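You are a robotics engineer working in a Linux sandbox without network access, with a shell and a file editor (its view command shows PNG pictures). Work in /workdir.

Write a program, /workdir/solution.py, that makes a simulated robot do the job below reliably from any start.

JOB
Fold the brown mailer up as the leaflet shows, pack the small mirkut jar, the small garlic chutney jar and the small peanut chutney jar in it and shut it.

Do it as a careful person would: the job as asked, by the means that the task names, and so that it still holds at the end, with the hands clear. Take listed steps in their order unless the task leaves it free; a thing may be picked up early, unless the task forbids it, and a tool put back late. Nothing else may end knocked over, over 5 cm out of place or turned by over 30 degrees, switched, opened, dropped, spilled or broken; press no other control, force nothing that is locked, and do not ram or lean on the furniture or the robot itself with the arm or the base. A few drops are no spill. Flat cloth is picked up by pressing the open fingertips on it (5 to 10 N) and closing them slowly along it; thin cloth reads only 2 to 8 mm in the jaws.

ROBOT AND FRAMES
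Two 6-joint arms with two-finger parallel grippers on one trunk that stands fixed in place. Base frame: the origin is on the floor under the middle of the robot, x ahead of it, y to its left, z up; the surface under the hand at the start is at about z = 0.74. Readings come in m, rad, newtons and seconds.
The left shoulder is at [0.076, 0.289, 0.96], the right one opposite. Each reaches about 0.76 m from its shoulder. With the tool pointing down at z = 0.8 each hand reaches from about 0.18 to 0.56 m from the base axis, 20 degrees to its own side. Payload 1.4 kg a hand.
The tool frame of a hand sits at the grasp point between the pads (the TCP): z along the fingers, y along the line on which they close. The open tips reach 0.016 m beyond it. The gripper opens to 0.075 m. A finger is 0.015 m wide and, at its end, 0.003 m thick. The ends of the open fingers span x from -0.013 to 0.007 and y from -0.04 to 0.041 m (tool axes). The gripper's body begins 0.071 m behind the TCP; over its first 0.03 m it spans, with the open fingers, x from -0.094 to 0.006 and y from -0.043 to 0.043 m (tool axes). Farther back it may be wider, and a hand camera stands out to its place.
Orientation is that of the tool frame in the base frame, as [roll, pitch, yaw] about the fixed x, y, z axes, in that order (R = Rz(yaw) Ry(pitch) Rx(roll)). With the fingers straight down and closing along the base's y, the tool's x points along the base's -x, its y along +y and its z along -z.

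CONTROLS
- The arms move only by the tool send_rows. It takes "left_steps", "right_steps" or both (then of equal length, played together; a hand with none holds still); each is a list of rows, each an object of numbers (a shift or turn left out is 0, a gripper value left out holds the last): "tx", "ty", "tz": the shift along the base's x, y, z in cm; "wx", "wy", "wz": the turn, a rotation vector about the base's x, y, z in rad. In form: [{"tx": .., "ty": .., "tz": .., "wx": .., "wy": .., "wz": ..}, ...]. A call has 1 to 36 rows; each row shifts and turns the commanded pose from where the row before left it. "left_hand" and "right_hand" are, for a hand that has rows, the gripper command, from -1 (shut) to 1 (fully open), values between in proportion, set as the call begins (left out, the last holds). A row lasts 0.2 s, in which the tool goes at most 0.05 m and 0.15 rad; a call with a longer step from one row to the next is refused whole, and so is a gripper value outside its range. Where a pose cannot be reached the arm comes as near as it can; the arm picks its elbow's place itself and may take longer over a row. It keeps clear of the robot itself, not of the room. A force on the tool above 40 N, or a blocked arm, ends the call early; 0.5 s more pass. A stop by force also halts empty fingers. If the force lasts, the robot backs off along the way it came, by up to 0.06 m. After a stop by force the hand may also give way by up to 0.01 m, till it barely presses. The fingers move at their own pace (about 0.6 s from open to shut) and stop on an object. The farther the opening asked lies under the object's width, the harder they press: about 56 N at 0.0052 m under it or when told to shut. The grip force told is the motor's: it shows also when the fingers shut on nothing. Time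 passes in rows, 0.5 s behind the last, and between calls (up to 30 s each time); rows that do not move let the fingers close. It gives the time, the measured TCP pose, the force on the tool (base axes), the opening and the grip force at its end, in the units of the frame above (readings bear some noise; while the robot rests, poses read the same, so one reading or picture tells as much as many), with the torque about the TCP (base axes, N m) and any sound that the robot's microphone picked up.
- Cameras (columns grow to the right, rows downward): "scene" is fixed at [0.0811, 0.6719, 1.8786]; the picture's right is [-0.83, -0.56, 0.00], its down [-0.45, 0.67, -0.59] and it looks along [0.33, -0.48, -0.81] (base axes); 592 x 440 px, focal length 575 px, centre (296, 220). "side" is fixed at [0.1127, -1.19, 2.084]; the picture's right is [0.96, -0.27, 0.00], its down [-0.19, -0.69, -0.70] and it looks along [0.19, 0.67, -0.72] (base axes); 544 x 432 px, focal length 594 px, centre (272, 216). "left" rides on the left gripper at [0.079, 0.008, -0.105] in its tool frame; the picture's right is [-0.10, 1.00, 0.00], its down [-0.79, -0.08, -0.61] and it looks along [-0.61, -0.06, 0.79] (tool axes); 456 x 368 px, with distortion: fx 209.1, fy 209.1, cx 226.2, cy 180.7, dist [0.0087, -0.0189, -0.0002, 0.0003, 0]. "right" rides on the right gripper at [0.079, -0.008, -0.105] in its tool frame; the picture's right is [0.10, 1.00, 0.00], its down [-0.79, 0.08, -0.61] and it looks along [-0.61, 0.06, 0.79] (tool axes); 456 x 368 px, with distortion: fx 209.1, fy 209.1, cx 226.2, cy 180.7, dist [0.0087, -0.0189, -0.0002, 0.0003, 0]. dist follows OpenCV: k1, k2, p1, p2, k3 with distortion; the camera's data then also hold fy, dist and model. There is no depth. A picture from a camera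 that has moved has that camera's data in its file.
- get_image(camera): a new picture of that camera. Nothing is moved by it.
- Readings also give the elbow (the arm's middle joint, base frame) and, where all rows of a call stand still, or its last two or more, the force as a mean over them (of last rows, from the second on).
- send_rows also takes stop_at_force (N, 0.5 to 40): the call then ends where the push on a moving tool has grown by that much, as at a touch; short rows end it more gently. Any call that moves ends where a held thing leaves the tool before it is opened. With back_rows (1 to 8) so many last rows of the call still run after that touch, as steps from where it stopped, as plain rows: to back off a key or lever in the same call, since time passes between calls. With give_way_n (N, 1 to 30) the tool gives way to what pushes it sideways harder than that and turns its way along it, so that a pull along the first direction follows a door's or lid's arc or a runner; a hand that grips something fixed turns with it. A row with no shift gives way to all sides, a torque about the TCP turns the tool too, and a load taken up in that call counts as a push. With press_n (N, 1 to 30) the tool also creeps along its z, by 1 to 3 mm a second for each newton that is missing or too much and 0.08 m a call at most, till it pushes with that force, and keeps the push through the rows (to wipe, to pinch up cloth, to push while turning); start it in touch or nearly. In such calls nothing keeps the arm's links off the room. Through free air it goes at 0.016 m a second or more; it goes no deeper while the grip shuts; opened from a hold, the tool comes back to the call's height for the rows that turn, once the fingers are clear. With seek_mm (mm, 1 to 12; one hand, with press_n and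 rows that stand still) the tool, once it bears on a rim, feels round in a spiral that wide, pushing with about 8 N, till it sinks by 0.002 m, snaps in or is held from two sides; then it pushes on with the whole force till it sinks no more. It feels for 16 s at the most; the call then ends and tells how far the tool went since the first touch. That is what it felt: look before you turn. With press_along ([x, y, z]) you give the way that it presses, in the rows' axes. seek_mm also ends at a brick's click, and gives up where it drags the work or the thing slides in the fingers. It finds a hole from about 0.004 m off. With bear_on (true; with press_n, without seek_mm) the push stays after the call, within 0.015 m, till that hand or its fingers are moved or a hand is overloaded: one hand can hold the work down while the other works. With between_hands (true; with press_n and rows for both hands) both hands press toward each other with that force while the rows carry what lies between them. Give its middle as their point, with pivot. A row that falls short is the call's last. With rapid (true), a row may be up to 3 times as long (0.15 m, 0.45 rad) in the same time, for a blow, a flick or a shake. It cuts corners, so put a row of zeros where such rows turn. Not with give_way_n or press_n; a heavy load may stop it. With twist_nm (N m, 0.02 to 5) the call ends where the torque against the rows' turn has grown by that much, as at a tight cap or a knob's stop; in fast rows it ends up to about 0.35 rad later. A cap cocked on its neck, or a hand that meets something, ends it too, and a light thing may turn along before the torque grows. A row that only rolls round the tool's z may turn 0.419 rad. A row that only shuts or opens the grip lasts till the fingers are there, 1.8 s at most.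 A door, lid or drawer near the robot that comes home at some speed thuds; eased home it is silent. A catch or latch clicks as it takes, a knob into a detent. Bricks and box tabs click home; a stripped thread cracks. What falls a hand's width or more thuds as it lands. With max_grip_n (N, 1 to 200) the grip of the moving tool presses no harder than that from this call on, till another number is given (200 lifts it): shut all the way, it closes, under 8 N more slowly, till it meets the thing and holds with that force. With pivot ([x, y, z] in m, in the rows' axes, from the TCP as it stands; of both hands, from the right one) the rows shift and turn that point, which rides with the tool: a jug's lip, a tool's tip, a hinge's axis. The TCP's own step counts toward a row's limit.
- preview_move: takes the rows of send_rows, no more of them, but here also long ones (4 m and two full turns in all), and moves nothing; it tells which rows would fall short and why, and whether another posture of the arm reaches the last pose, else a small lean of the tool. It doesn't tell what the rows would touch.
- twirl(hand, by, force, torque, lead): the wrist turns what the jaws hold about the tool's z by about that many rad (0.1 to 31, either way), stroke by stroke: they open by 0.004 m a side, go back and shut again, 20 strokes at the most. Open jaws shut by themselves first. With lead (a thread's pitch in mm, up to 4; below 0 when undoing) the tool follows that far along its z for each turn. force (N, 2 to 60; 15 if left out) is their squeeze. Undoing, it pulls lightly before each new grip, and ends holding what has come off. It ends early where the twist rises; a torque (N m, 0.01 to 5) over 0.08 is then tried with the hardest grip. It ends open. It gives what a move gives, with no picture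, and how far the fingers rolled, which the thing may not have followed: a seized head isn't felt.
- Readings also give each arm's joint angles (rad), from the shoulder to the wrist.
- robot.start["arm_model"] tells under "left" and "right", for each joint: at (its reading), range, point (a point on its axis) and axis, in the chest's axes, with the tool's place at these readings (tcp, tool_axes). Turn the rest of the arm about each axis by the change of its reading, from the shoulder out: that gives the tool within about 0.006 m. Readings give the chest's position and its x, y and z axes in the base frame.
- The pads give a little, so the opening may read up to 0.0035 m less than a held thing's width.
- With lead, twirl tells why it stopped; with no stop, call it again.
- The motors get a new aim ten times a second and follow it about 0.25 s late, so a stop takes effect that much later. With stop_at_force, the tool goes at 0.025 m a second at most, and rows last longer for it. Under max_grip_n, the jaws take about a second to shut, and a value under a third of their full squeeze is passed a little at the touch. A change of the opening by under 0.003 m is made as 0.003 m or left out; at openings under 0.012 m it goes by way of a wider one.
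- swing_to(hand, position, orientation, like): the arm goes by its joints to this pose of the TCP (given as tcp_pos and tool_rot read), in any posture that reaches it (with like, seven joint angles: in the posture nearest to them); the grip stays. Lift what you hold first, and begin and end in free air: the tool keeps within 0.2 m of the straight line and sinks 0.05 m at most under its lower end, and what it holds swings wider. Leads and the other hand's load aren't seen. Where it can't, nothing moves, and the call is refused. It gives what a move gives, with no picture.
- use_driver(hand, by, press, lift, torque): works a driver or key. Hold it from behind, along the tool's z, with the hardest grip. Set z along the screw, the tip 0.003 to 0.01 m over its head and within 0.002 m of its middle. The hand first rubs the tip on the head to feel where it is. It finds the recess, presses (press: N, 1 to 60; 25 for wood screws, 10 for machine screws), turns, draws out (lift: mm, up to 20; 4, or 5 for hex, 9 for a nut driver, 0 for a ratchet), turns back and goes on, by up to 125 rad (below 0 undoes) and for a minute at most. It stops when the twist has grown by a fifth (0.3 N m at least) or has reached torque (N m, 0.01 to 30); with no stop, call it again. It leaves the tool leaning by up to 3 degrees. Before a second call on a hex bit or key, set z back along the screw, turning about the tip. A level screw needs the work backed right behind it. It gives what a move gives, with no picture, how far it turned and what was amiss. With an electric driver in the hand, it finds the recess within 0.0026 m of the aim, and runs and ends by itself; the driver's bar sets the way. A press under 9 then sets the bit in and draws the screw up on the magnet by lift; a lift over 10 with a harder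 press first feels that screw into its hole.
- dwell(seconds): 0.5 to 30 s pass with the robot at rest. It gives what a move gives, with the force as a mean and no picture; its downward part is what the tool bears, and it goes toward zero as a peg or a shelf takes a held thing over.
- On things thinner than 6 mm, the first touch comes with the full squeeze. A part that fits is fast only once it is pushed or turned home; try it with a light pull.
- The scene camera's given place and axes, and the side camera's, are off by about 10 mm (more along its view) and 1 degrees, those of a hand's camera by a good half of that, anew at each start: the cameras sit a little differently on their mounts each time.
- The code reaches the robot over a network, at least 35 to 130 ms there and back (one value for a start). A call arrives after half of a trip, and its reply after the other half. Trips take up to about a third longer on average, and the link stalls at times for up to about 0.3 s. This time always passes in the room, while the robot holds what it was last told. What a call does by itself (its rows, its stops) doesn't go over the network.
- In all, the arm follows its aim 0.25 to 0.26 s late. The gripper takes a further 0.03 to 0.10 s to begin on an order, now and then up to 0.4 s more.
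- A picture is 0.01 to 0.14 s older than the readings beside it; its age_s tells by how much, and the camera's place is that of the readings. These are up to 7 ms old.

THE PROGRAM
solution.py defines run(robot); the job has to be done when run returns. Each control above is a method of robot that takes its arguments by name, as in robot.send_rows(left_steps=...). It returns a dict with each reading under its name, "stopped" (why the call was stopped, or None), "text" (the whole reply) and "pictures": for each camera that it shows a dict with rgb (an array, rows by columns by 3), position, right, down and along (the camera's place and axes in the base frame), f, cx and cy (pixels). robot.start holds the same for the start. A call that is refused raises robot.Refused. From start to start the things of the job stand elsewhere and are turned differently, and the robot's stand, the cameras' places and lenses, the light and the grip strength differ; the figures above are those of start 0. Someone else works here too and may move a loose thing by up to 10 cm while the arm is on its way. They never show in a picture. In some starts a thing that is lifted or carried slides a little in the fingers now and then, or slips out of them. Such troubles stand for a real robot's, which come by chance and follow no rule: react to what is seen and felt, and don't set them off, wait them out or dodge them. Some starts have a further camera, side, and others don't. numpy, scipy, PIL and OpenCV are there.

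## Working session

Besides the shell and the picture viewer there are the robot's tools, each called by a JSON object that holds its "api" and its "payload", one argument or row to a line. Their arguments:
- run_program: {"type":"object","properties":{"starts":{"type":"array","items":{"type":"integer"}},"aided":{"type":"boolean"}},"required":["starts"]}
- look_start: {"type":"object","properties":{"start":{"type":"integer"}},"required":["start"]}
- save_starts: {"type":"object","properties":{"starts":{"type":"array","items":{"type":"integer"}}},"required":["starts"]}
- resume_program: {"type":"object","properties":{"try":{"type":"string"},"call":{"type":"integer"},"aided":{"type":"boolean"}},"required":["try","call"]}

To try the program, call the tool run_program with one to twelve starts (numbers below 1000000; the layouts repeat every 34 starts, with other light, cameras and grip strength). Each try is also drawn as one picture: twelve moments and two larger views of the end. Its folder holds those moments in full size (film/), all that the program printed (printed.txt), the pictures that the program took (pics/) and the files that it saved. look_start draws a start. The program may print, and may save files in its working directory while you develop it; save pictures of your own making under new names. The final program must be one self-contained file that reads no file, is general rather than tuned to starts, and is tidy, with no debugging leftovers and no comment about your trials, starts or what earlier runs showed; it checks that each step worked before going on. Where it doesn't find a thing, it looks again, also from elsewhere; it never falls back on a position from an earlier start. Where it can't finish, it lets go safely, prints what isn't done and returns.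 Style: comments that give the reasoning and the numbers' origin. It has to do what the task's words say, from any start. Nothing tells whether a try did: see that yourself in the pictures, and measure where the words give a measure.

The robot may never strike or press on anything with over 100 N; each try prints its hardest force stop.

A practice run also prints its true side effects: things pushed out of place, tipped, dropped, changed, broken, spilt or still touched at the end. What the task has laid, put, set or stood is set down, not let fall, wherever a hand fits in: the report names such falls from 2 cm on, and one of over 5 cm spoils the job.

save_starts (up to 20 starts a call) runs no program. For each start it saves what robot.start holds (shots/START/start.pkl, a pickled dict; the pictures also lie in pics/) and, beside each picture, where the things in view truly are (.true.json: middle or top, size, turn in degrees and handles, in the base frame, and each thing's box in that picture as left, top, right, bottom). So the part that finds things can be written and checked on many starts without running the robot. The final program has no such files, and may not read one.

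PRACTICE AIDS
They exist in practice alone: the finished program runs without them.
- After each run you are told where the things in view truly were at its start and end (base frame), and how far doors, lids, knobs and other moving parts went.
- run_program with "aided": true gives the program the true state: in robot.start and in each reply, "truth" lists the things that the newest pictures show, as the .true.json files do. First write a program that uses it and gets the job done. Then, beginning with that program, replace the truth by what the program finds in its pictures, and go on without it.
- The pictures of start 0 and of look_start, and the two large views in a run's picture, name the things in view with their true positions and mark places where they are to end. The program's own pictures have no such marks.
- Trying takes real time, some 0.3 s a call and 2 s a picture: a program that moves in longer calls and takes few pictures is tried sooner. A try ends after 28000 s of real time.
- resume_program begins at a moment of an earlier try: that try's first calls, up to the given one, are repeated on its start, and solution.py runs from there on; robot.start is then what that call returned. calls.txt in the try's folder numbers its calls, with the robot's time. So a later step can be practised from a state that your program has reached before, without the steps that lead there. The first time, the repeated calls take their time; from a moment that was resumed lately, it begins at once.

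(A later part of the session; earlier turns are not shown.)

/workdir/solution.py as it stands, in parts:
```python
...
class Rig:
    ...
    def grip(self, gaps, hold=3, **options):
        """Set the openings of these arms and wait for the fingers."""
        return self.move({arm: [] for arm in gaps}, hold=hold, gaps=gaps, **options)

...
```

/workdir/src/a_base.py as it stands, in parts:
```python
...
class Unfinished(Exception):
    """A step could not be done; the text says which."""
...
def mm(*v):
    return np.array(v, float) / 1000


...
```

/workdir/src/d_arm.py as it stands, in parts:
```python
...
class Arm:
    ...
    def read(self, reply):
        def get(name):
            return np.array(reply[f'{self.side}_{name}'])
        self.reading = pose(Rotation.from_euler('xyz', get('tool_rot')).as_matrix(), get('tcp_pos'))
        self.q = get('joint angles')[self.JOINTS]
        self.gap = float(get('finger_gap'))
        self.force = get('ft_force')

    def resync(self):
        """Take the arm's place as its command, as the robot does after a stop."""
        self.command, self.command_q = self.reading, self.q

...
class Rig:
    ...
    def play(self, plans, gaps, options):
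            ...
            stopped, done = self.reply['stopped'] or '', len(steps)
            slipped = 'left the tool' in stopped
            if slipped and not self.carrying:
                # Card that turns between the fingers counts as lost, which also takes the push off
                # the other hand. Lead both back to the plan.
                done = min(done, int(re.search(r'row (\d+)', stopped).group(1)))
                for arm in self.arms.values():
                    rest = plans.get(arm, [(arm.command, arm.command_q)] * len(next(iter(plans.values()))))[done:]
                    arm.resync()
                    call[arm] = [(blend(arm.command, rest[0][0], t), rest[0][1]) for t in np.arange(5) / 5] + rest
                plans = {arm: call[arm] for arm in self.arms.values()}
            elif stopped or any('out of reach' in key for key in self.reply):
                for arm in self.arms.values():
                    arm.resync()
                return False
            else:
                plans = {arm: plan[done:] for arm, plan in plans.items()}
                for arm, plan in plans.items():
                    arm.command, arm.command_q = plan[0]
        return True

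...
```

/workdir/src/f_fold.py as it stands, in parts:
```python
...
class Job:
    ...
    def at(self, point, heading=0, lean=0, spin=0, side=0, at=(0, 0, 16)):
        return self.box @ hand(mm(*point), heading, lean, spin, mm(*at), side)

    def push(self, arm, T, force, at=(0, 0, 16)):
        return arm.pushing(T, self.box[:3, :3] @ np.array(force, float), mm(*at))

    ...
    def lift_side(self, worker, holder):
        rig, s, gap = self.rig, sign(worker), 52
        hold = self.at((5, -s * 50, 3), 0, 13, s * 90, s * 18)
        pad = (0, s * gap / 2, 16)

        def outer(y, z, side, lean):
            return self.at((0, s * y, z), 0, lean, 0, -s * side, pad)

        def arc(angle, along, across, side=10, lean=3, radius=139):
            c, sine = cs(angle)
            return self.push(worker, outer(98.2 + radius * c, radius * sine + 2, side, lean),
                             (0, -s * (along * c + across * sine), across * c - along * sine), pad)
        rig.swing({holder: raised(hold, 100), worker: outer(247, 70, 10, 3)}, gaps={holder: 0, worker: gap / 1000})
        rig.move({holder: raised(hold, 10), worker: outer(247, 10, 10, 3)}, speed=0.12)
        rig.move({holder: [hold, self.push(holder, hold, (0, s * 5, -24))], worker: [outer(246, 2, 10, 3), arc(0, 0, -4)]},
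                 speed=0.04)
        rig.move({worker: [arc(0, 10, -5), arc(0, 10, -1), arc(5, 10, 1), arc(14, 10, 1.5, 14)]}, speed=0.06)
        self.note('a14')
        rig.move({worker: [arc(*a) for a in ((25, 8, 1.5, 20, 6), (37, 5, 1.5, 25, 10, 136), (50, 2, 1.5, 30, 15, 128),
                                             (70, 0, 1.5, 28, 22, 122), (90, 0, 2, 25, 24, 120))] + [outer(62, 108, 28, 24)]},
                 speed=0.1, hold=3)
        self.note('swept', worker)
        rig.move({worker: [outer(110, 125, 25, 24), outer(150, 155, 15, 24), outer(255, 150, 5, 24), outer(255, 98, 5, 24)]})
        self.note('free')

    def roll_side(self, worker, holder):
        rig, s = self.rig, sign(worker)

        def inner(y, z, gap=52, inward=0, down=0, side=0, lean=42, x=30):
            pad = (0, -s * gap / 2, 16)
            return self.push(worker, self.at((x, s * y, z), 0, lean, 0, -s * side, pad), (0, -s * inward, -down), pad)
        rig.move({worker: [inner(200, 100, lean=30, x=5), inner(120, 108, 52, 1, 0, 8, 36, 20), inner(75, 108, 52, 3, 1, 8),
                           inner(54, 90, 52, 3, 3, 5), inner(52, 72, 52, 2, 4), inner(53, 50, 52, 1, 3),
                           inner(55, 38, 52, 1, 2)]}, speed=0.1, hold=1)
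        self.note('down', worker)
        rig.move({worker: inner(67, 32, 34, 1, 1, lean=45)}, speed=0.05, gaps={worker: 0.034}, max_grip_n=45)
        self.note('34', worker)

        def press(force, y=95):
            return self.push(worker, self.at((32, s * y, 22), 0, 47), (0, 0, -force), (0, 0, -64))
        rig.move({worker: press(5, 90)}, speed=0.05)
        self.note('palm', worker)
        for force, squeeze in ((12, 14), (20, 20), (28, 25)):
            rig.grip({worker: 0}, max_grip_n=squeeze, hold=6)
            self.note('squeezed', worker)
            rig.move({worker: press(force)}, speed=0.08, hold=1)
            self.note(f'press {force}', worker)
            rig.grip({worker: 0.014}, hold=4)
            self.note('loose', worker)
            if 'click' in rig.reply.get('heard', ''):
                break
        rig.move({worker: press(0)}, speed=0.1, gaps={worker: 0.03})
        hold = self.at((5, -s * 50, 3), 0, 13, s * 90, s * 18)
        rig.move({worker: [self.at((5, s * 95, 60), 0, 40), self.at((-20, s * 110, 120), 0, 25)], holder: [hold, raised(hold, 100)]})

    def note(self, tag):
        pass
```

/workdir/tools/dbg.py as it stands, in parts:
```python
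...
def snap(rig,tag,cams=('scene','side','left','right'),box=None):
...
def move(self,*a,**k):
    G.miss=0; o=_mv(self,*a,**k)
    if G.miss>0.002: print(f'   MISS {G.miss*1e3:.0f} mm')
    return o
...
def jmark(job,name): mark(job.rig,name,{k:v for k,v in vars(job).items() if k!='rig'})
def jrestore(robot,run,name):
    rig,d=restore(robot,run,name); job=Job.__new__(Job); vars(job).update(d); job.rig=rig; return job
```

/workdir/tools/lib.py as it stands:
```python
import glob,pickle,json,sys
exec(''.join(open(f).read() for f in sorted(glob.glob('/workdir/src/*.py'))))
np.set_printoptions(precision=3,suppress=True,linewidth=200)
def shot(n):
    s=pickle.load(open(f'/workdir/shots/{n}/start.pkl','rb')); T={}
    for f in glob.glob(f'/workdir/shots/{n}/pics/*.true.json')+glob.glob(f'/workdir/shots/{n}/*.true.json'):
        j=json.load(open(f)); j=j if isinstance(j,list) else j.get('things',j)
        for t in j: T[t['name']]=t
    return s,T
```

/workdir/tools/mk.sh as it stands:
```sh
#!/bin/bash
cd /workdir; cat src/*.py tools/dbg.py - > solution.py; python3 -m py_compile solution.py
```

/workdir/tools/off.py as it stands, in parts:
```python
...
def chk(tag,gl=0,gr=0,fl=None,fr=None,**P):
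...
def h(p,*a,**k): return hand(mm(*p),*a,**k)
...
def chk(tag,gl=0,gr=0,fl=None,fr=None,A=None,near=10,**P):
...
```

{"api": "resume_program", "payload": {
  "try": "047_start0",
  "call": 85,
  "aided": true
}}

```text
start 0: the program ran to its end; ended at 318 s after 33 calls; force stops 1, the hardest at 47 N; side effects: none; picture: runs/049_start0/film.png
truly, at the start (base frame, m): brown mailer middle [0.384, 0.118, 0.741], turned -84.0 degrees; small mirkut jar middle [0.551, -0.104, 0.766], turned -152.0 degrees; brown mailer inside top [0.388, 0.118, 0.743], turned -84.0 degrees; small garlic chutney jar middle [0.563, -0.185, 0.766], turned -152.0 degrees; small peanut chutney jar middle [0.575, -0.266, 0.766], turned -152.0 degrees; brown mailer front wall middle [0.295, 0.108, 0.741], turned to 0.0 degrees (shut 90.0, open 0.0); brown mailer right front ear middle [0.309, -0.011, 0.741], turned to -0.0 degrees (shut 90.0, open 0.0); brown mailer right outer wall middle [0.398, -0.014, 0.741], turned to -0.0 degrees (shut 90.0, open 0.0); brown mailer left front ear middle [0.283, 0.228, 0.741], turned to -0.0 degrees (shut 90.0, open 0.0); brown mailer right wall top middle [0.402, -0.05, 0.741], turned to 0.0 degrees (shut 90.0, open 0.0); brown mailer back wall middle [0.474, 0.127, 0.741], turned to -0.0 degrees (shut 90.0, open 0.0); brown mailer left outer wall middle [0.37, 0.249, 0.741], turned to -0.0 degrees (shut 90.0, open 0.0); brown mailer right back ear middle [0.485, 0.008, 0.741], turned to 0.0 degrees (shut 90.0, open 0.0); rice tin middle [0.365, -0.585, 0.762], turned -90.0 degrees; brown mailer right inner wall middle [0.406, -0.086, 0.741], turned to 0.0 degrees (shut 90.0, open 0.0); brown mailer left wall top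 middle [0.366, 0.286, 0.741], turned to 0.0 degrees (shut 90.0, open 0.0)
truly, at the end (base frame, m): brown mailer middle [0.401, 0.037, 0.741], turned -78.0 degrees; small mirkut jar middle [0.551, -0.104, 0.766], turned -152.0 degrees; brown mailer inside top [0.405, 0.037, 0.743], turned -78.0 degrees; small garlic chutney jar middle [0.563, -0.185, 0.766], turned -152.0 degrees; small peanut chutney jar middle [0.575, -0.266, 0.766], turned -152.0 degrees; brown mailer lid middle [0.461, 0.049, 0.863], turned to -0.3 degrees (shut 90.0, open 0.0); brown mailer left inner wall middle [0.374, 0.168, 0.827], turned to 3.6 degrees (shut 90.0, open 0.0); brown mailer left wall top middle [0.372, 0.179, 0.792], turned to 59.6 degrees (shut 90.0, open 0.0); brown mailer front wall middle [0.345, 0.025, 0.775], turned to 88.2 degrees (shut 90.0, open 0.0); brown mailer back wall middle [0.458, 0.048, 0.775], turned to 88.1 degrees (shut 90.0, open 0.0); brown mailer left lid wing middle [0.439, 0.158, 0.863], turned to -1.4 degrees (shut 90.0, open 0.0); brown mailer left front ear middle [0.35, 0.125, 0.774], turned to 84.2 degrees (shut 90.0, open 0.0); brown mailer left back ear middle [0.414, 0.139, 0.774], turned to 84.1 degrees (shut 90.0, open 0.0); brown mailer tuck flap middle [0.464, 0.05, 0.948], turned to 0.5 degrees (shut 90.0, open 0.0); brown mailer left outer wall middle [0.377, 0.156, 0.765], turned to 44.6 degrees (shut 90.0, open 0.0); brown mailer right wall top middle [0.421, -0.057, 0.809], turned to 81.4 degrees (shut 90.0, open 0.0)
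truly, parts that move: brown mailer front wall turns from 90 (shut) to 0 (open) degrees: 0 at the start, 0 to 88.2 on the way, 88.2 at the end; brown mailer right front ear turns from 90 (shut) to 0 (open) degrees: -0 at the start, -0 to 89.8 on the way, 89.5 at the end; brown mailer right outer wall turns from 90 (shut) to 0 (open) degrees: -0 at the start, -0 to 90.3 on the way, 89.6 at the end; brown mailer left front ear turns from 90 (shut) to 0 (open) degrees: -0 at the start, -0 to 90 on the way, 84.2 at the end; brown mailer right wall top turns from 90 (shut) to 0 (open) degrees: 0 at the start, 0 to 81.5 on the way, 81.4 at the end; brown mailer back wall turns from 90 (shut) to 0 (open) degrees: -0 at the start, -0 to 88.2 on the way, 88.1 at the end; brown mailer left outer wall turns from 90 (shut) to 0 (open) degrees: -0 at the start, -0 to 90.4 on the way, 44.6 at the end; brown mailer right back ear turns from 90 (shut) to 0 (open) degrees: 0 at the start, 0 to 89.9 on the way, 89.5 at the end

    l tip[81.9 90.6 72.2] lag[-82.4  22.4 -77.1][ 6.3 21.6 -4.3] F[-1.1  1.3 16.5] g13.8
   extra {'stopped in row 2 (left hand)': 'the held thing left the tool; the commanded pose is now the measured one'}
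   STOP stopped in row 2 (left hand): the held thing left the tool; the commanded pose is now the measured one
   extra {'stopped in row 9 (left hand)': 'the arm was blocked (hand on something outside); the commanded pose is now the measured one'}
   STOP stopped in row 9 (left hand): the arm was blocked (hand on something outside); the commanded pose is now the measured one
[303] squeezed: (406,114,0) y-7 t0 F=88 B=88 rfe=90 lfe~90 rbe=90 lbe=87 rO=90 rT=81 rI=98 lO=65 lT=78 lI=6 lW=-2
    l tip[97.9 83.1 86.5] lag[0. 0. 0.][0. 0. 0.] F[0.9 0.5 2. ] g0.0
   extra {'stopped in row 12 (left hand)': 'the arm was blocked (hand on something outside); the commanded pose is now the measured one'}
   STOP stopped in row 12 (left hand): the arm was blocked (hand on something outside); the commanded pose is now the measured one
[306] press 20: (403,107,1) y-7 t0 F=88 B=88 rfe=90 lfe~90 rbe=90 lbe=86 rO=90 rT=81 rI=98 lO=57 lT=80 lI=6
    l tip[96.7 98.1 75.8] lag[0. 0. 0.][0. 0. 0.] F[-0.6 -0.1  1.2] g0.0
[308] loose: (399,90,0) y-7 t0 F=88 B=88 rfe=90 lfe=85 rbe=90 lbe=85 rO=90 rT~81 rI=98 lO=51 lT=84 lI=6
    l tip[92.1 98.4 69.5] lag[ 4.4 -0.3  5.9][-0.5 -1.8  0.6] F[-0.5 -0.2 -0.2] g14.1
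[310] squeezed: (399,90,0) y-7 t0 F=88 B=88 rfe=90 lfe=86 rbe=90 lbe=85 rO=90 rT~81 rI=98 lO=54 lT=81 lI=6
    l tip[90.2 97.1 67.8] lag[6.3 0.7 7.5][-0.4 -2.3  1.2] F[ 0.7 -0.2 -0.8] g0.0
   CLOSE hands 8 mm at row 5/14
   extra {'stopped in row 13 (left hand)': 'the force on the tool passed its limit at 47 N (the readings are from after the stop); the commanded pose is now the measured one'}
   STOP stopped in row 13 (left hand): the force on the tool passed its limit at 47 N (the readings are from after the stop); the commanded pose is now the measured one
[313] press 28: (395,50,1) y9 t0 F=88 B=88 rfe=90 lfe=84 rbe=90 lbe=82 rO=90 rT~81 rI=98 lO=30 lT=86 lI=6
    l tip[ 16.9 122.2   8.8] lag[0. 0. 0.][0. 0. 0.] F[ 0.1 -0.   0.3] g0.0
[315] loose: (397,46,0) y11 t0 F=88 B=88 rfe~90 lfe=84 rbe=90 lbe=83 rO=90 rT~81 rI=98 lO=38 lT=61 lI=4
    l tip[ 13.5 125.    7. ] lag[ 3.2 -2.7  1.7][-0.7 -0.9  0. ] F[-2.3  1.1  3.4] g13.8
   CLOSE hands 5 mm at row 2/3
[318] box: (401,37,0) y12 t0 F=88 B=88 rfe~90 lfe=84 rbe~90 lbe=84 rO~90 rT=81 rI~98 lO=45 lT=60 lI=4
== box call 118
```

```bash
cd /workdir; cut -c1-200 runs/049_start0/printed.txt | head -14
```

```text
[257] light: (388,117,0) y8 t0 F=87 B=83 rfe=90 lfe=82 rbe=90 lbe=82 rO=90 rT=70 rI=110
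    r tip[ 32.5 -94.7  15.9] lag[-43.7 -33.6 -50.6][-7.  10.   0.6] F[-0.2 -0.2 12.9] g9.0
[260] loose 14: (388,117,0) y8 t0 F=87 B=83 rfe=90 lfe=82 rbe=90 lbe=82 rO=90 rT=70 rI=109
    r tip[ 32.8 -93.3  16.1] lag[-44.  -35.  -50.9][-7.2 10.1  0.7] F[-0.  -0.1 13.7] g13.8
   extra {'heard': 'click, click'}
[265] loose 20: (388,117,0) y8 t0 F=87 B=87 rfe=90 lfe=82 rbe=90 lbe=82 rO=90 rT=81 rI=98
    r tip[ 30.7 -93.9  12.7] lag[-61.3 -49.7 -66. ][-10.2  13.5   0.5] F[ 1.2  1.1 18.1] g13.8
== right call 93
[280] a14: (387,118,0) y7 t0 F=88 B=88 rfe=90 lfe=82 rbe=90 lbe=82 rO=90 rT=82 rI=98 lO=4 lT=15 lI=15
   CLOSE hands 5 mm at row 17/18
   extra {'left hand out of reach, approached as far as the arm can': 'row 14 (row 14: the arm would meet the other arm; short by 0.006 m and 0.0 rad)'}
[283] swept: (386,118,0) y7 t0 F=88 B=88 rfe=90 lfe=90 rbe=90 lbe~82 rO=90 rT=82 rI=98 lO~4 lT=24 lI=15
    l tip[-13.3  48.3 120.2] lag[0. 0. 0.][0. 0. 0.] F[-4.8  2.8  1.4] g51.6
[286] free: (386,118,0) y7 t0 F=88 B=88 rfe=90 lfe~90 rbe=90 lbe~82 rO=90 rT=82 rI=98 lO~4 lT=8 lI=3
```

```bash
cd /workdir
cat > /tmp/t.py <<'E'
exec(open('tools/off.py').read())
A=dict(F=86,B=88,rfe=85,lfe=85,rbe=85,lbe=85)
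for s in (1,-1):
  for ln,sd in((22,8),(22,14),(26,10)):
    hold=h((-5,-s*52,3),0,ln,0,side=s*sd)
    W={'sw':h((0,s*62,108),0,24,0,at=mm(0,s*26,16),side=-s*28),'in':h((30,s*52,72),0,42,0,at=mm(0,-s*26,16))}
    for k,w in W.items():
        kw=dict(l=w,r=hold,gl=.052,fr=(0,s*3,-24)) if s>0 else dict(r=w,l=hold,gr=.052,fl=(0,s*3,-24))
        chk(f'{s} {ln} {sd} {k}',A=A if k=='sw' else None,**kw)
E
python3 /tmp/t.py
```

```text
1 22 8 sw: l:j3=47 r:j4=61 d19/8 | l:j3=57 r:j2=55 d22/11 | l:j3=48 r:j2=50 d24/6 |  low [161, 66]
      card  r.body-L:8 r.body-rfe:7 r.body-rW:7 r.finger-base:1@-0 r.finger-L:7@-80 r.finger-rW:7@-80 r.arm-T:8
1 22 8 in: l:j3=35 r:j4=61 d31/17 | l:j3=44 r:j2=55 d34/20 | l:j3=31 r:j2=50 d34/12 |  low [89, 66]
1 22 14 sw: l:j3=47 r:j2=64 d41/29 | l:j3=57 r:j2=58 d44/33 | l:j3=48 r:j2=54 d45/26 |  low [161, 62]
      card  r.body-L:7 r.body-rfe:4 r.body-rW:5 r.finger-base:1@-0 r.finger-L:6@-80 r.finger-rfe:3@-80 r.finger-rW:5@-80 r.arm-T:6
1 22 14 in: l:j3=35 r:j2=64 d54/38 | l:j3=44 r:j2=58 d56/40 | l:j3=31 r:j2=54 d57/33 |  low [89, 62]
1 26 10 sw: l:j3=47 r:j2=64 d33/17 | l:j3=57 r:j2=58 d34/20 | l:j3=48 r:j2=54 d38/14 |  low [161, 56]
      card  r.body-rfe:4 r.finger-base:1@0 r.finger-rfe:7@-80
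1 26 10 in: l:j3=35 r:j2=64 d41/24 | l:j3=44 r:j2=58 d45/26 | l:j3=31 r:j2=54 d45/23 |  low [89, 56]
-1 22 8 sw: r:j4=73 l:j3=40 d35/37 | r:j4=69 l:j3=50 d36/37 | r:j4=67 l:j3=37 d45/37 |  low [161, 66]
      card  l.body-L:8 l.body-lfe:7 l.body-lW:7 l.finger-base:1@0 l.finger-L:7@-80 l.finger-lW:7@-80 l.arm-L:9 l.arm-T:2
-1 22 8 in: r:j5=56 l:j3=40 d47/33 | r:j5=58 l:j3=50 d49/38 | r:j5=54 l:j3=37 d43/30 |  low [89, 66]
-1 22 14 sw: r:j4=73 l:j3=39 d57/49 | r:j4=69 l:j3=49 d57/49 | r:j4=67 l:j3=37 d62/49 |  low [161, 62]
      card  l.body-L:7 l.body-lfe:4 l.body-lW:5 l.finger-base:1@-0 l.finger-L:6@-80 l.finger-lfe:3@-80 l.finger-lW:5@-80 l.arm-L:7 l.arm-T:1
-1 22 14 in: r:j5=56 l:j3=39 d69/52 | r:j5=58 l:j3=49 d70/57 | r:j5=54 l:j3=37 d56/46 |  low [89, 62]
-1 26 10 sw: r:j4=73 l:j3=35 d43/41 | r:j4=69 l:j3=45 d43/41 | r:j4=67 l:j3=32 d51/41 |  low [161, 56]
      card  l.body-lfe:4 l.finger-base:1@0 l.finger-lfe:7@-80 l.arm-T:5
-1 26 10 in: r:j5=56 l:j3=35 d55/31 | r:j5=58 l:j3=45 d56/37 | r:j5=54 l:j3=32 d58/40 |  low [89, 56]
```

```bash
cd /workdir; cat > /tmp/t.py <<'E'
exec(open('tools/off.py').read())
A=dict(F=86,B=88,rfe=85,lfe=85,rbe=85,lbe=85)
for s in (1,-1):
  for y,ln,sd,sp in((50,13,18,90),(47,13,24,90),(50,15,20,60),(50,17,20,45)):
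    hold=h((5 if sp==90 else 0,-s*y,3),0,ln,s*sp,side=s*sd)
    W={'sw':h((0,s*78,114),0,24,0,at=mm(0,s*26,16),side=-s*28),'in':h((30,s*52,72),0,42,0,at=mm(0,-s*26,16))}
    for k,w in W.items():
        kw=dict(l=w,r=hold,gl=.052,fr=(0,s*5,-24)) if s>0 else dict(r=w,l=hold,gr=.052,fl=(0,s*5,-24))
        chk(f'{s} {ln} {sd} {sp} {k}',A=A if k=='sw' else None,**kw)
E
python3 /tmp/t.py | sed 's/[lr]:j[0-9]=[0-9]* //g'
```

```text
1 13 18 90 sw: d19/11 | d21/12 | d25/8 |  low [167, 69]
      card  r.body-F:6 r.finger-base:1@0
1 13 18 90 in: d11/3 | d16/6 | d15/4 |  low [89, 69]
1 13 24 90 sw: d38/29 | d41/31 | d44/27 |  low [167, 59]
      card  r.body-F:5 r.body-rfe:8 r.finger-base:1@-0
1 13 24 90 in: d32/22 | d36/24 | d37/20 |  low [89, 59]
1 15 20 60 sw: d27/19 | d32/19 | d31/19 |  low [167, 62]
      card  r.body-F:6 r.body-L:5 r.finger-base:0@-0 r.arm-T:4
1 15 20 60 in: d25/12 | d26/12 | d26/12 |  low [89, 62]
1 17 20 45 sw: d35/23 | d40/23 | d39/23 |  low [167, 60]
      card  r.body-F:9 r.body-L:1 r.finger-base:1@0 r.finger-L:8@-80 r.finger-rfe:8@-66 r.arm-T:2
1 17 20 45 in: d33/19 | d34/19 | d33/19 |  low [89, 60]
-1 13 18 90 sw: d31/23 | d31/23 | d41/23 |  low [167, 69]
      card  l.body-F:6 l.finger-base:1@0 l.arm-L:6 l.arm-T:2
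-1 13 18 90 in: d29/17 | d31/17 | d32/17 |  low [89, 69]
-1 13 24 90 sw: d50/31 | d50/31 | d52/31 |  low [167, 59]
      card  l.body-F:6 l.body-lfe:8 l.finger-base:1@-0 l.arm-L:5 l.arm-T:1
-1 13 24 90 in: d48/24 | d50/24 | d42/24 |  low [89, 59]
-1 15 20 60 sw: d47/19 | d47/19 | d53/19 |  low [167, 62]
      card  l.body-F:6 l.body-L:5 l.finger-base:1@0 l.arm-L:3 l.arm-T:3
-1 15 20 60 in: d42/12 | d44/12 | d36/12 |  low [89, 62]
-1 17 20 45 sw: d55/22 | d55/22 | d48/22 |  low [167, 60]
      card  l.body-F:9 l.body-L:0 l.finger-base:1@0 l.finger-L:8@-80 l.finger-lfe:8@-66 l.arm-L:5 l.arm-T:2
-1 17 20 45 in: d43/18 | d49/18 | d35/18 |  low [89, 60]
```

```bash
cd /workdir; python3 - <<'E'
s=open('src/f_fold.py').read()
s=s.replace("self.at((5, -s * 50, 3), 0, 13, s * 90, s * 18)","self.at((8, -s * 47, 3), 0, 13, s * 90, s * 24)").replace("outer(62, 108, 28, 24)","outer(76, 114, 28, 24)")
s=s.replace("((12, 14), (20, 20), (28, 25))","((20, 14), (26, 18), (32, 25))")
open('src/f_fold.py','w').write(s)
s=open('src/d_arm.py').read()
s=s.replace("""                    arm.resync()
                return False
""","""                    arm.resync()
                if 'stop_at_force' in options or self.carrying:
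                    return False
                raise Unfinished('a hand was stopped: ' + (stopped or 'out of reach'))
""")
open('src/d_arm.py','w').write(s)
E
tools/mk.sh <<'E'
def run(robot):
    job=jrestore(robot,'049','right'); rig=job.rig; L,R=rig.left,rig.right
    job.locate(); job.lift_side(L,R); jmark(job,'lifted')
    job.roll_side(L,R); snap(rig,'box'); job.note('box'); jmark(job,'box')
E
```

```text
(no output)
```

{"api": "resume_program", "payload": {
  "try": "049_start0",
  "call": 93,
  "aided": true
}}

```text
start 0: the program crashed; ended at 307 s after 17 calls; force stops 0; side effects: gift box is still touched; gift box left side is still touched; gift box left inner is still touched; gift box left roll is still touched; picture: runs/050_start0/film.png
truly, at the start (base frame, m): brown mailer middle [0.384, 0.118, 0.741], turned -84.0 degrees; small mirkut jar middle [0.551, -0.104, 0.766], turned -152.0 degrees; brown mailer inside top [0.388, 0.118, 0.743], turned -84.0 degrees; small garlic chutney jar middle [0.563, -0.185, 0.766], turned -152.0 degrees; small peanut chutney jar middle [0.575, -0.266, 0.766], turned -152.0 degrees; brown mailer front wall middle [0.295, 0.108, 0.741], turned to 0.0 degrees (shut 90.0, open 0.0); brown mailer right front ear middle [0.309, -0.011, 0.741], turned to -0.0 degrees (shut 90.0, open 0.0); brown mailer right outer wall middle [0.398, -0.014, 0.741], turned to -0.0 degrees (shut 90.0, open 0.0); brown mailer left front ear middle [0.283, 0.228, 0.741], turned to -0.0 degrees (shut 90.0, open 0.0); brown mailer right wall top middle [0.402, -0.05, 0.741], turned to 0.0 degrees (shut 90.0, open 0.0); brown mailer back wall middle [0.474, 0.127, 0.741], turned to -0.0 degrees (shut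 90.0, open 0.0); brown mailer left outer wall middle [0.37, 0.249, 0.741], turned to -0.0 degrees (shut 90.0, open 0.0); brown mailer right back ear middle [0.485, 0.008, 0.741], turned to 0.0 degrees (shut 90.0, open 0.0); rice tin middle [0.365, -0.585, 0.762], turned -90.0 degrees; brown mailer right inner wall middle [0.406, -0.086, 0.741], turned to 0.0 degrees (shut 90.0, open 0.0); brown mailer left wall top middle [0.366, 0.286, 0.741], turned to 0.0 degrees (shut 90.0, open 0.0)
truly, at the end (base frame, m): brown mailer middle [0.386, 0.118, 0.741], turned -83.0 degrees; small mirkut jar middle [0.551, -0.104, 0.766], turned -152.0 degrees; small garlic chutney jar middle [0.563, -0.185, 0.766], turned -152.0 degrees; small peanut chutney jar middle [0.575, -0.266, 0.766], turned -152.0 degrees; brown mailer left inner wall middle [0.376, 0.201, 0.777], turned to 76.7 degrees (shut 90.0, open 0.0); brown mailer left outer wall middle [0.374, 0.217, 0.775], turned to 89.0 degrees (shut 90.0, open 0.0); brown mailer left back ear middle [0.407, 0.217, 0.775], turned to 89.4 degrees (shut 90.0, open 0.0); brown mailer right inner wall middle [0.397, 0.028, 0.777], turned to 97.8 degrees (shut 90.0, open 0.0); brown mailer left front ear middle [0.343, 0.209, 0.774], turned to 89.4 degrees (shut 90.0, open 0.0); brown mailer right outer wall middle [0.398, 0.021, 0.775], turned to 89.6 degrees (shut 90.0, open 0.0); brown mailer right back ear middle [0.43, 0.028, 0.775], turned to 89.5 degrees (shut 90.0, open 0.0); brown mailer right wall top middle [0.398, 0.024, 0.809], turned to 81.5 degrees (shut 90.0, open 0.0); brown mailer back wall middle [0.444, 0.125, 0.775], turned to 87.9 degrees (shut 90.0, open 0.0); brown mailer front wall middle [0.329, 0.112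, 0.775], turned to 88.1 degrees (shut 90.0, open 0.0); brown mailer left lid wing middle [0.434, 0.237, 0.863], turned to -1.0 degrees (shut 90.0, open 0.0); brown mailer lid middle [0.447, 0.126, 0.863], turned to -0.5 degrees (shut 90.0, open 0.0)
truly, parts that move: brown mailer front wall turns from 90 (shut) to 0 (open) degrees: 0 at the start, 0 to 88.1 on the way, 88.1 at the end; brown mailer right front ear turns from 90 (shut) to 0 (open) degrees: -0 at the start, -0 to 89.8 on the way, 89.5 at the end; brown mailer right outer wall turns from 90 (shut) to 0 (open) degrees: -0 at the start, -0 to 90.3 on the way, 89.6 at the end; brown mailer left front ear turns from 90 (shut) to 0 (open) degrees: -0 at the start, -0 to 90 on the way, 89.4 at the end; brown mailer right wall top turns from 90 (shut) to 0 (open) degrees: 0 at the start, 0 to 81.5 on the way, 81.5 at the end; brown mailer back wall turns from 90 (shut) to 0 (open) degrees: -0 at the start, -0 to 87.9 on the way, 87.9 at the end; brown mailer left outer wall turns from 90 (shut) to 0 (open) degrees: -0 at the start, -0 to 89.5 on the way, 89 at the end; brown mailer right back ear turns from 90 (shut) to 0 (open) degrees: 0 at the start, 0 to 89.9 on the way, 89.5 at the end
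82 rI=98 lO=90 lT=96 lI=66
    l tip[25.4 89.8 22.2] lag[ -7.3   6.9 -13.2][3.3 4.2 1.3] F[-3.6  0.6 13.2] g25.5
[297] press 20: (386,118,0) y7 t0 F=88 B=88 rfe=90 lfe=89 rbe=90 lbe=89 rO=90 rT=82 rI=98 lO=89 lT=96 lI=66
    l tip[22.1 94.  19.6] lag[-49.6  30.4 -44.1][ 8.2 13.8  0.7] F[-2.4 -4.1 26.3] g24.9
[298] loose: (386,118,0) y7 t0 F=88 B=88 rfe=90 lfe=89 rbe=90 lbe=89 rO=90 rT=82 rI=98 lO=89 lT=96 lI=67
    l tip[21.9 94.1 19.3] lag[-49.3  30.3 -43.8][ 8.2 13.8  0.7] F[-3.  -3.4 26. ] g24.9
[300] squeezed: (386,118,0) y7 t0 F=88 B=88 rfe=90 lfe=89 rbe=90 lbe=89 rO=90 rT=82 rI=98 lO=89 lT=95 lI=67
    l tip[22.2 94.1 19.8] lag[-49.6  30.3 -44.2][ 8.3 13.9  0.7] F[-2.3 -2.9 26.5] g24.6
[302] press 26: (386,118,0) y7 t0 F=88 B=88 rfe=90 lfe=89 rbe=90 lbe=89 rO=90 rT=82 rI=98 lO=89 lT=95 lI=68
    l tip[19.5 96.4 16. ] lag[-66.3  37.8 -51.2][ 9.8 17.1  0.4] F[-1.6 -2.6 29.4] g24.6
[303] loose: (386,118,0) y7 t0 F=88 B=88 rfe=90 lfe=89 rbe=90 lbe=89 rO=90 rT=82 rI=98 lO=89 lT=94 lI=68
    l tip[19.5 96.4 16. ] lag[-66.3  37.8 -51.2][ 9.8 17.1  0.4] F[-3.9 -1.2 29.7] g24.6
[305] squeezed: (386,118,0) y7 t0 F=88 B=88 rfe=90 lfe=90 rbe=90 lbe=89 rO=90 rT=82 rI=98 lO=89 lT=88 lI=76
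    l tip[19.4 97.2 16.2] lag[-66.1  37.  -51.4][ 9.8 17.1  0.5] F[-3.4  2.3 29. ] g22.5
   DECK 6 mm
   extra {'left hand out of reach, approached as far as the arm can': "row 2 (row 2: the arm would meet the robot's body; short by 0.011 m and 0.035 rad)"}
Traceback (most recent call last):
  File "solution.py", line 1040, in run
    job.roll_side(L,R); snap(rig,'box'); job.note('box'); jmark(job,'box')
    ~~~~~~~~~~~~~^^^^^
  File "solution.py", line 884, in roll_side
    rig.move({worker: press(force)}, speed=0.08, hold=1)
    ~~~~~~~~^^^^^^^^^^^^^^^^^^^^^^^^^^^^^^^^^^^^^^^^^^^^
  File "solution.py", line 959, in move
    G.miss=0; o=_mv(self,*a,**k)
                ~~~^^^^^^^^^^^^^
  File "solution.py", line 529, in move
    return self.play(plans, gaps or {}, options)
           ~~~~~~~~~^^^^^^^^^^^^^^^^^^^^^^^^^^^^
  File "solution.py", line 1004, in play
    o=_play(self,plans,gaps,options)
  File "solution.py", line 582, in play
    raise Unfinished('a hand was stopped: ' + (stopped or 'out of reach'))
<run_path>.Unfinished: a hand was stopped: out of reach
```

```bash
cd /workdir; sed 's/F=88 B=88 rfe[=~]90 //; s/rO[=~]90 rT[=~]8. rI[=~]98//' runs/050_start0/printed.txt | head -16 | cut -c1-200
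```

```text
[280] a14: (386,118,0) y7 t0 lfe=82 rbe=90 lbe=82  lO=11 lT=16 lI=15
[284] swept: (386,118,0) y7 t0 lfe=90 rbe=90 lbe~82  lO~11 lT=16 lI=12
    l tip[-13.2  57.1 122.6] lag[ 8.2 -4.5  2.8][1.6 0.2 0.3] F[-1.8  2.1  2.8] g51.6
[287] free: (386,118,0) y7 t0 lfe~90 rbe=90 lbe~82  lO=44 lT=3 lI=2
== lifted call 99
[290] down: (386,118,0) y7 t0 lfe=89 rbe=90 lbe=89  lO=89 lT=98 lI=33
    l tip[22.1 76.9 35.7] lag[ 1.2  2.3 -3.3][2.6 2.  0.9] F[-0.8 -0.7  2.4] g51.6
[291] 34: (386,118,0) y7 t0 lfe=89 rbe=90 lbe=89  lO=89 lT=98 lI=54
    l tip[22.8 84.4 30.1] lag[ 4.7 -4.6 -0.1][1.2 1.3 0.2] F[0.8 1.2 5.4] g31.8
[293] palm: (386,118,0) y7 t0 lfe=89 rbe=90 lbe=89  lO=89 lT=98 lI=57
    l tip[25.1 86.4 22. ] lag[ -7.   10.1 -13.1][4.2 3.9 1.2] F[-3.1 -0.3 12.8] g33.9
[295] squeezed: (386,118,0) y7 t0 lfe=90 rbe=90 lbe=90  lO=90 lT=96 lI=66
    l tip[25.4 89.8 22.2] lag[ -7.3   6.9 -13.2][3.3 4.2 1.3] F[-3.6  0.6 13.2] g25.5
[297] press 20: (386,118,0) y7 t0 lfe=89 rbe=90 lbe=89  lO=89 lT=96 lI=66
    l tip[22.1 94.  19.6] lag[-49.6  30.4 -44.1][ 8.2 13.8  0.7] F[-2.4 -4.1 26.3] g24.9
[298] loose: (386,118,0) y7 t0 lfe=89 rbe=90 lbe=89  lO=89 lT=96 lI=67
```

```bash
cd /workdir
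python3 - <<'E'
s=open('src/f_fold.py').read()
a=s.index("        rig.move({worker: inner(67, 32, 34"); b=s.index("        for force, squeeze in")
s=s[:a]+'''        rig.move({worker: [inner(67, 38, 34, 1, 1), inner(72, 38, 34, 0, 0)]}, speed=0.05, gaps={worker: 0.034}, max_grip_n=50)
        self.note('34', worker)
        rig.grip({worker: 0.011}, hold=6)
        self.note('closed', worker)

        def press(force, y=95):
            return self.push(worker, self.at((32, s * y, 19), 0, 44), (0, 0, -force), (0, 0, -64))
        rig.move({worker: [self.at((32, s * 95, 34), 0, 44), press(8)]}, speed=0.05)
        self.note('palm', worker)
'''+s[b:]
open('src/f_fold.py','w').write(s)
E
tools/mk.sh <<'E'
def run(robot):
    job=jrestore(robot,'050','lifted'); rig=job.rig; L,R=rig.left,rig.right
    job.roll_side(L,R); snap(rig,'box'); job.note('box'); jmark(job,'box')
E
sed -i 's/if .*abs(G.seen\[.brown mailer .+k\]\[.now.\])>1.5)/if "brown mailer "+k in G.seen and abs(G.seen["brown mailer "+k]["now"])>1.5 and (abs(G.seen["brown mailer "+k]["now"]-90)>2.5 or v in "LTlWrW"))/' tools/dbg.py; grep -n '2.5 or' tools/dbg.py | cut -c1-120; tail -3 solution.py | tools/mk.sh
```

```text
22:    o+=' '.join(f"{v}{'=' if "brown mailer "+k in G.seen and abs(G.seen["brown mailer "+k]["now"])>1.5 and (abs(G.see  File "solution.py", line 921
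    o+=' '.join(f"{v}{'=' if "brown mailer "+k in G.seen and abs(G.seen["brown mailer "+k]["now"])>1.5 and (abs(G.seen["brown mailer "+k]["now"]-90)>2.5 or v in "LTlWrW"))
                                                                                                                                                                          ^
SyntaxError: f-string: unmatched ')'
```

{"api": "resume_program", "payload": {
  "try": "050_start0",
  "call": 99,
  "aided": true
}}

```text
start 0: the program crashed; ended at 287 s after 0 calls; force stops 0; side effects: gift box is still touched; picture: runs/051_start0/film.png
truly, at the start (base frame, m): brown mailer middle [0.384, 0.118, 0.741], turned -84.0 degrees; small mirkut jar middle [0.551, -0.104, 0.766], turned -152.0 degrees; brown mailer inside top [0.388, 0.118, 0.743], turned -84.0 degrees; small garlic chutney jar middle [0.563, -0.185, 0.766], turned -152.0 degrees; small peanut chutney jar middle [0.575, -0.266, 0.766], turned -152.0 degrees; brown mailer front wall middle [0.295, 0.108, 0.741], turned to 0.0 degrees (shut 90.0, open 0.0); brown mailer right front ear middle [0.309, -0.011, 0.741], turned to -0.0 degrees (shut 90.0, open 0.0); brown mailer right outer wall middle [0.398, -0.014, 0.741], turned to -0.0 degrees (shut 90.0, open 0.0); brown mailer left front ear middle [0.283, 0.228, 0.741], turned to -0.0 degrees (shut 90.0, open 0.0); brown mailer right wall top middle [0.402, -0.05, 0.741], turned to 0.0 degrees (shut 90.0, open 0.0); brown mailer back wall middle [0.474, 0.127, 0.741], turned to -0.0 degrees (shut 90.0, open 0.0); brown mailer left outer wall middle [0.37, 0.249, 0.741], turned to -0.0 degrees (shut 90.0, open 0.0); brown mailer right back ear middle [0.485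, 0.008, 0.741], turned to 0.0 degrees (shut 90.0, open 0.0); rice tin middle [0.365, -0.585, 0.762], turned -90.0 degrees; brown mailer right inner wall middle [0.406, -0.086, 0.741], turned to 0.0 degrees (shut 90.0, open 0.0); brown mailer left wall top middle [0.366, 0.286, 0.741], turned to 0.0 degrees (shut 90.0, open 0.0)
truly, at the end (base frame, m): brown mailer middle [0.386, 0.118, 0.741], turned -83.0 degrees; small mirkut jar middle [0.551, -0.104, 0.766], turned -152.0 degrees; brown mailer inside top [0.39, 0.119, 0.743], turned -83.0 degrees; small garlic chutney jar middle [0.563, -0.185, 0.766], turned -152.0 degrees; small peanut chutney jar middle [0.575, -0.266, 0.766], turned -152.0 degrees; brown mailer right inner wall middle [0.397, 0.027, 0.777], turned to 97.8 degrees (shut 90.0, open 0.0); brown mailer right outer wall middle [0.398, 0.02, 0.775], turned to 89.6 degrees (shut 90.0, open 0.0); brown mailer right back ear middle [0.43, 0.028, 0.775], turned to 89.5 degrees (shut 90.0, open 0.0); brown mailer right wall top middle [0.397, 0.024, 0.809], turned to 81.5 degrees (shut 90.0, open 0.0); brown mailer back wall middle [0.443, 0.125, 0.775], turned to 87.8 degrees (shut 90.0, open 0.0); brown mailer front wall middle [0.329, 0.111, 0.775], turned to 88.0 degrees (shut 90.0, open 0.0); brown mailer lid middle [0.447, 0.126, 0.863], turned to -0.5 degrees (shut 90.0, open 0.0); brown mailer right lid wing middle [0.46, 0.014, 0.863], turned to 1.3 degrees (shut 90.0, open 0.0); brown mailer left outer wall middle [0.371, 0.24, 0.765], turned to 43.5 degrees (shut 90.0, open 0.0); brown mailer left lid wing middle [0.434, 0.237, 0.863], turned to -1.0 degrees (shut 90.0, open 0.0); brown mailer left front ear middle [0.342, 0.211, 0.774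], turned to 84.1 degrees (shut 90.0, open 0.0)
truly, parts that move: brown mailer front wall turns from 90 (shut) to 0 (open) degrees: 0 at the start, 0 to 88 on the way, 88 at the end; brown mailer right front ear turns from 90 (shut) to 0 (open) degrees: -0 at the start, -0 to 89.5 on the way, 89.5 at the end; brown mailer right outer wall turns from 90 (shut) to 0 (open) degrees: -0 at the start, -0 to 89.6 on the way, 89.6 at the end; brown mailer left front ear turns from 90 (shut) to 0 (open) degrees: -0 at the start, -0 to 90 on the way, 84.1 at the end; brown mailer right wall top turns from 90 (shut) to 0 (open) degrees: 0 at the start, 0 to 81.5 on the way, 81.5 at the end; brown mailer back wall turns from 90 (shut) to 0 (open) degrees: -0 at the start, -0 to 87.8 on the way, 87.8 at the end; brown mailer left outer wall turns from 90 (shut) to 0 (open) degrees: -0 at the start, -0 to 90.4 on the way, 43.5 at the end; brown mailer right back ear turns from 90 (shut) to 0 (open) degrees: 0 at the start, 0 to 89.5 on the way, 89.5 at the end
Traceback (most recent call last):
  File "solution.py", line 921
    o+=' '.join(f"{v}{'=' if "brown mailer "+k in G.seen and abs(G.seen["brown mailer "+k]["now"])>1.5 and (abs(G.seen["brown mailer "+k]["now"]-90)>2.5 or v in "LTlWrW"))
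                                                                                                                                                                          ^
SyntaxError: f-string: unmatched ')'
```

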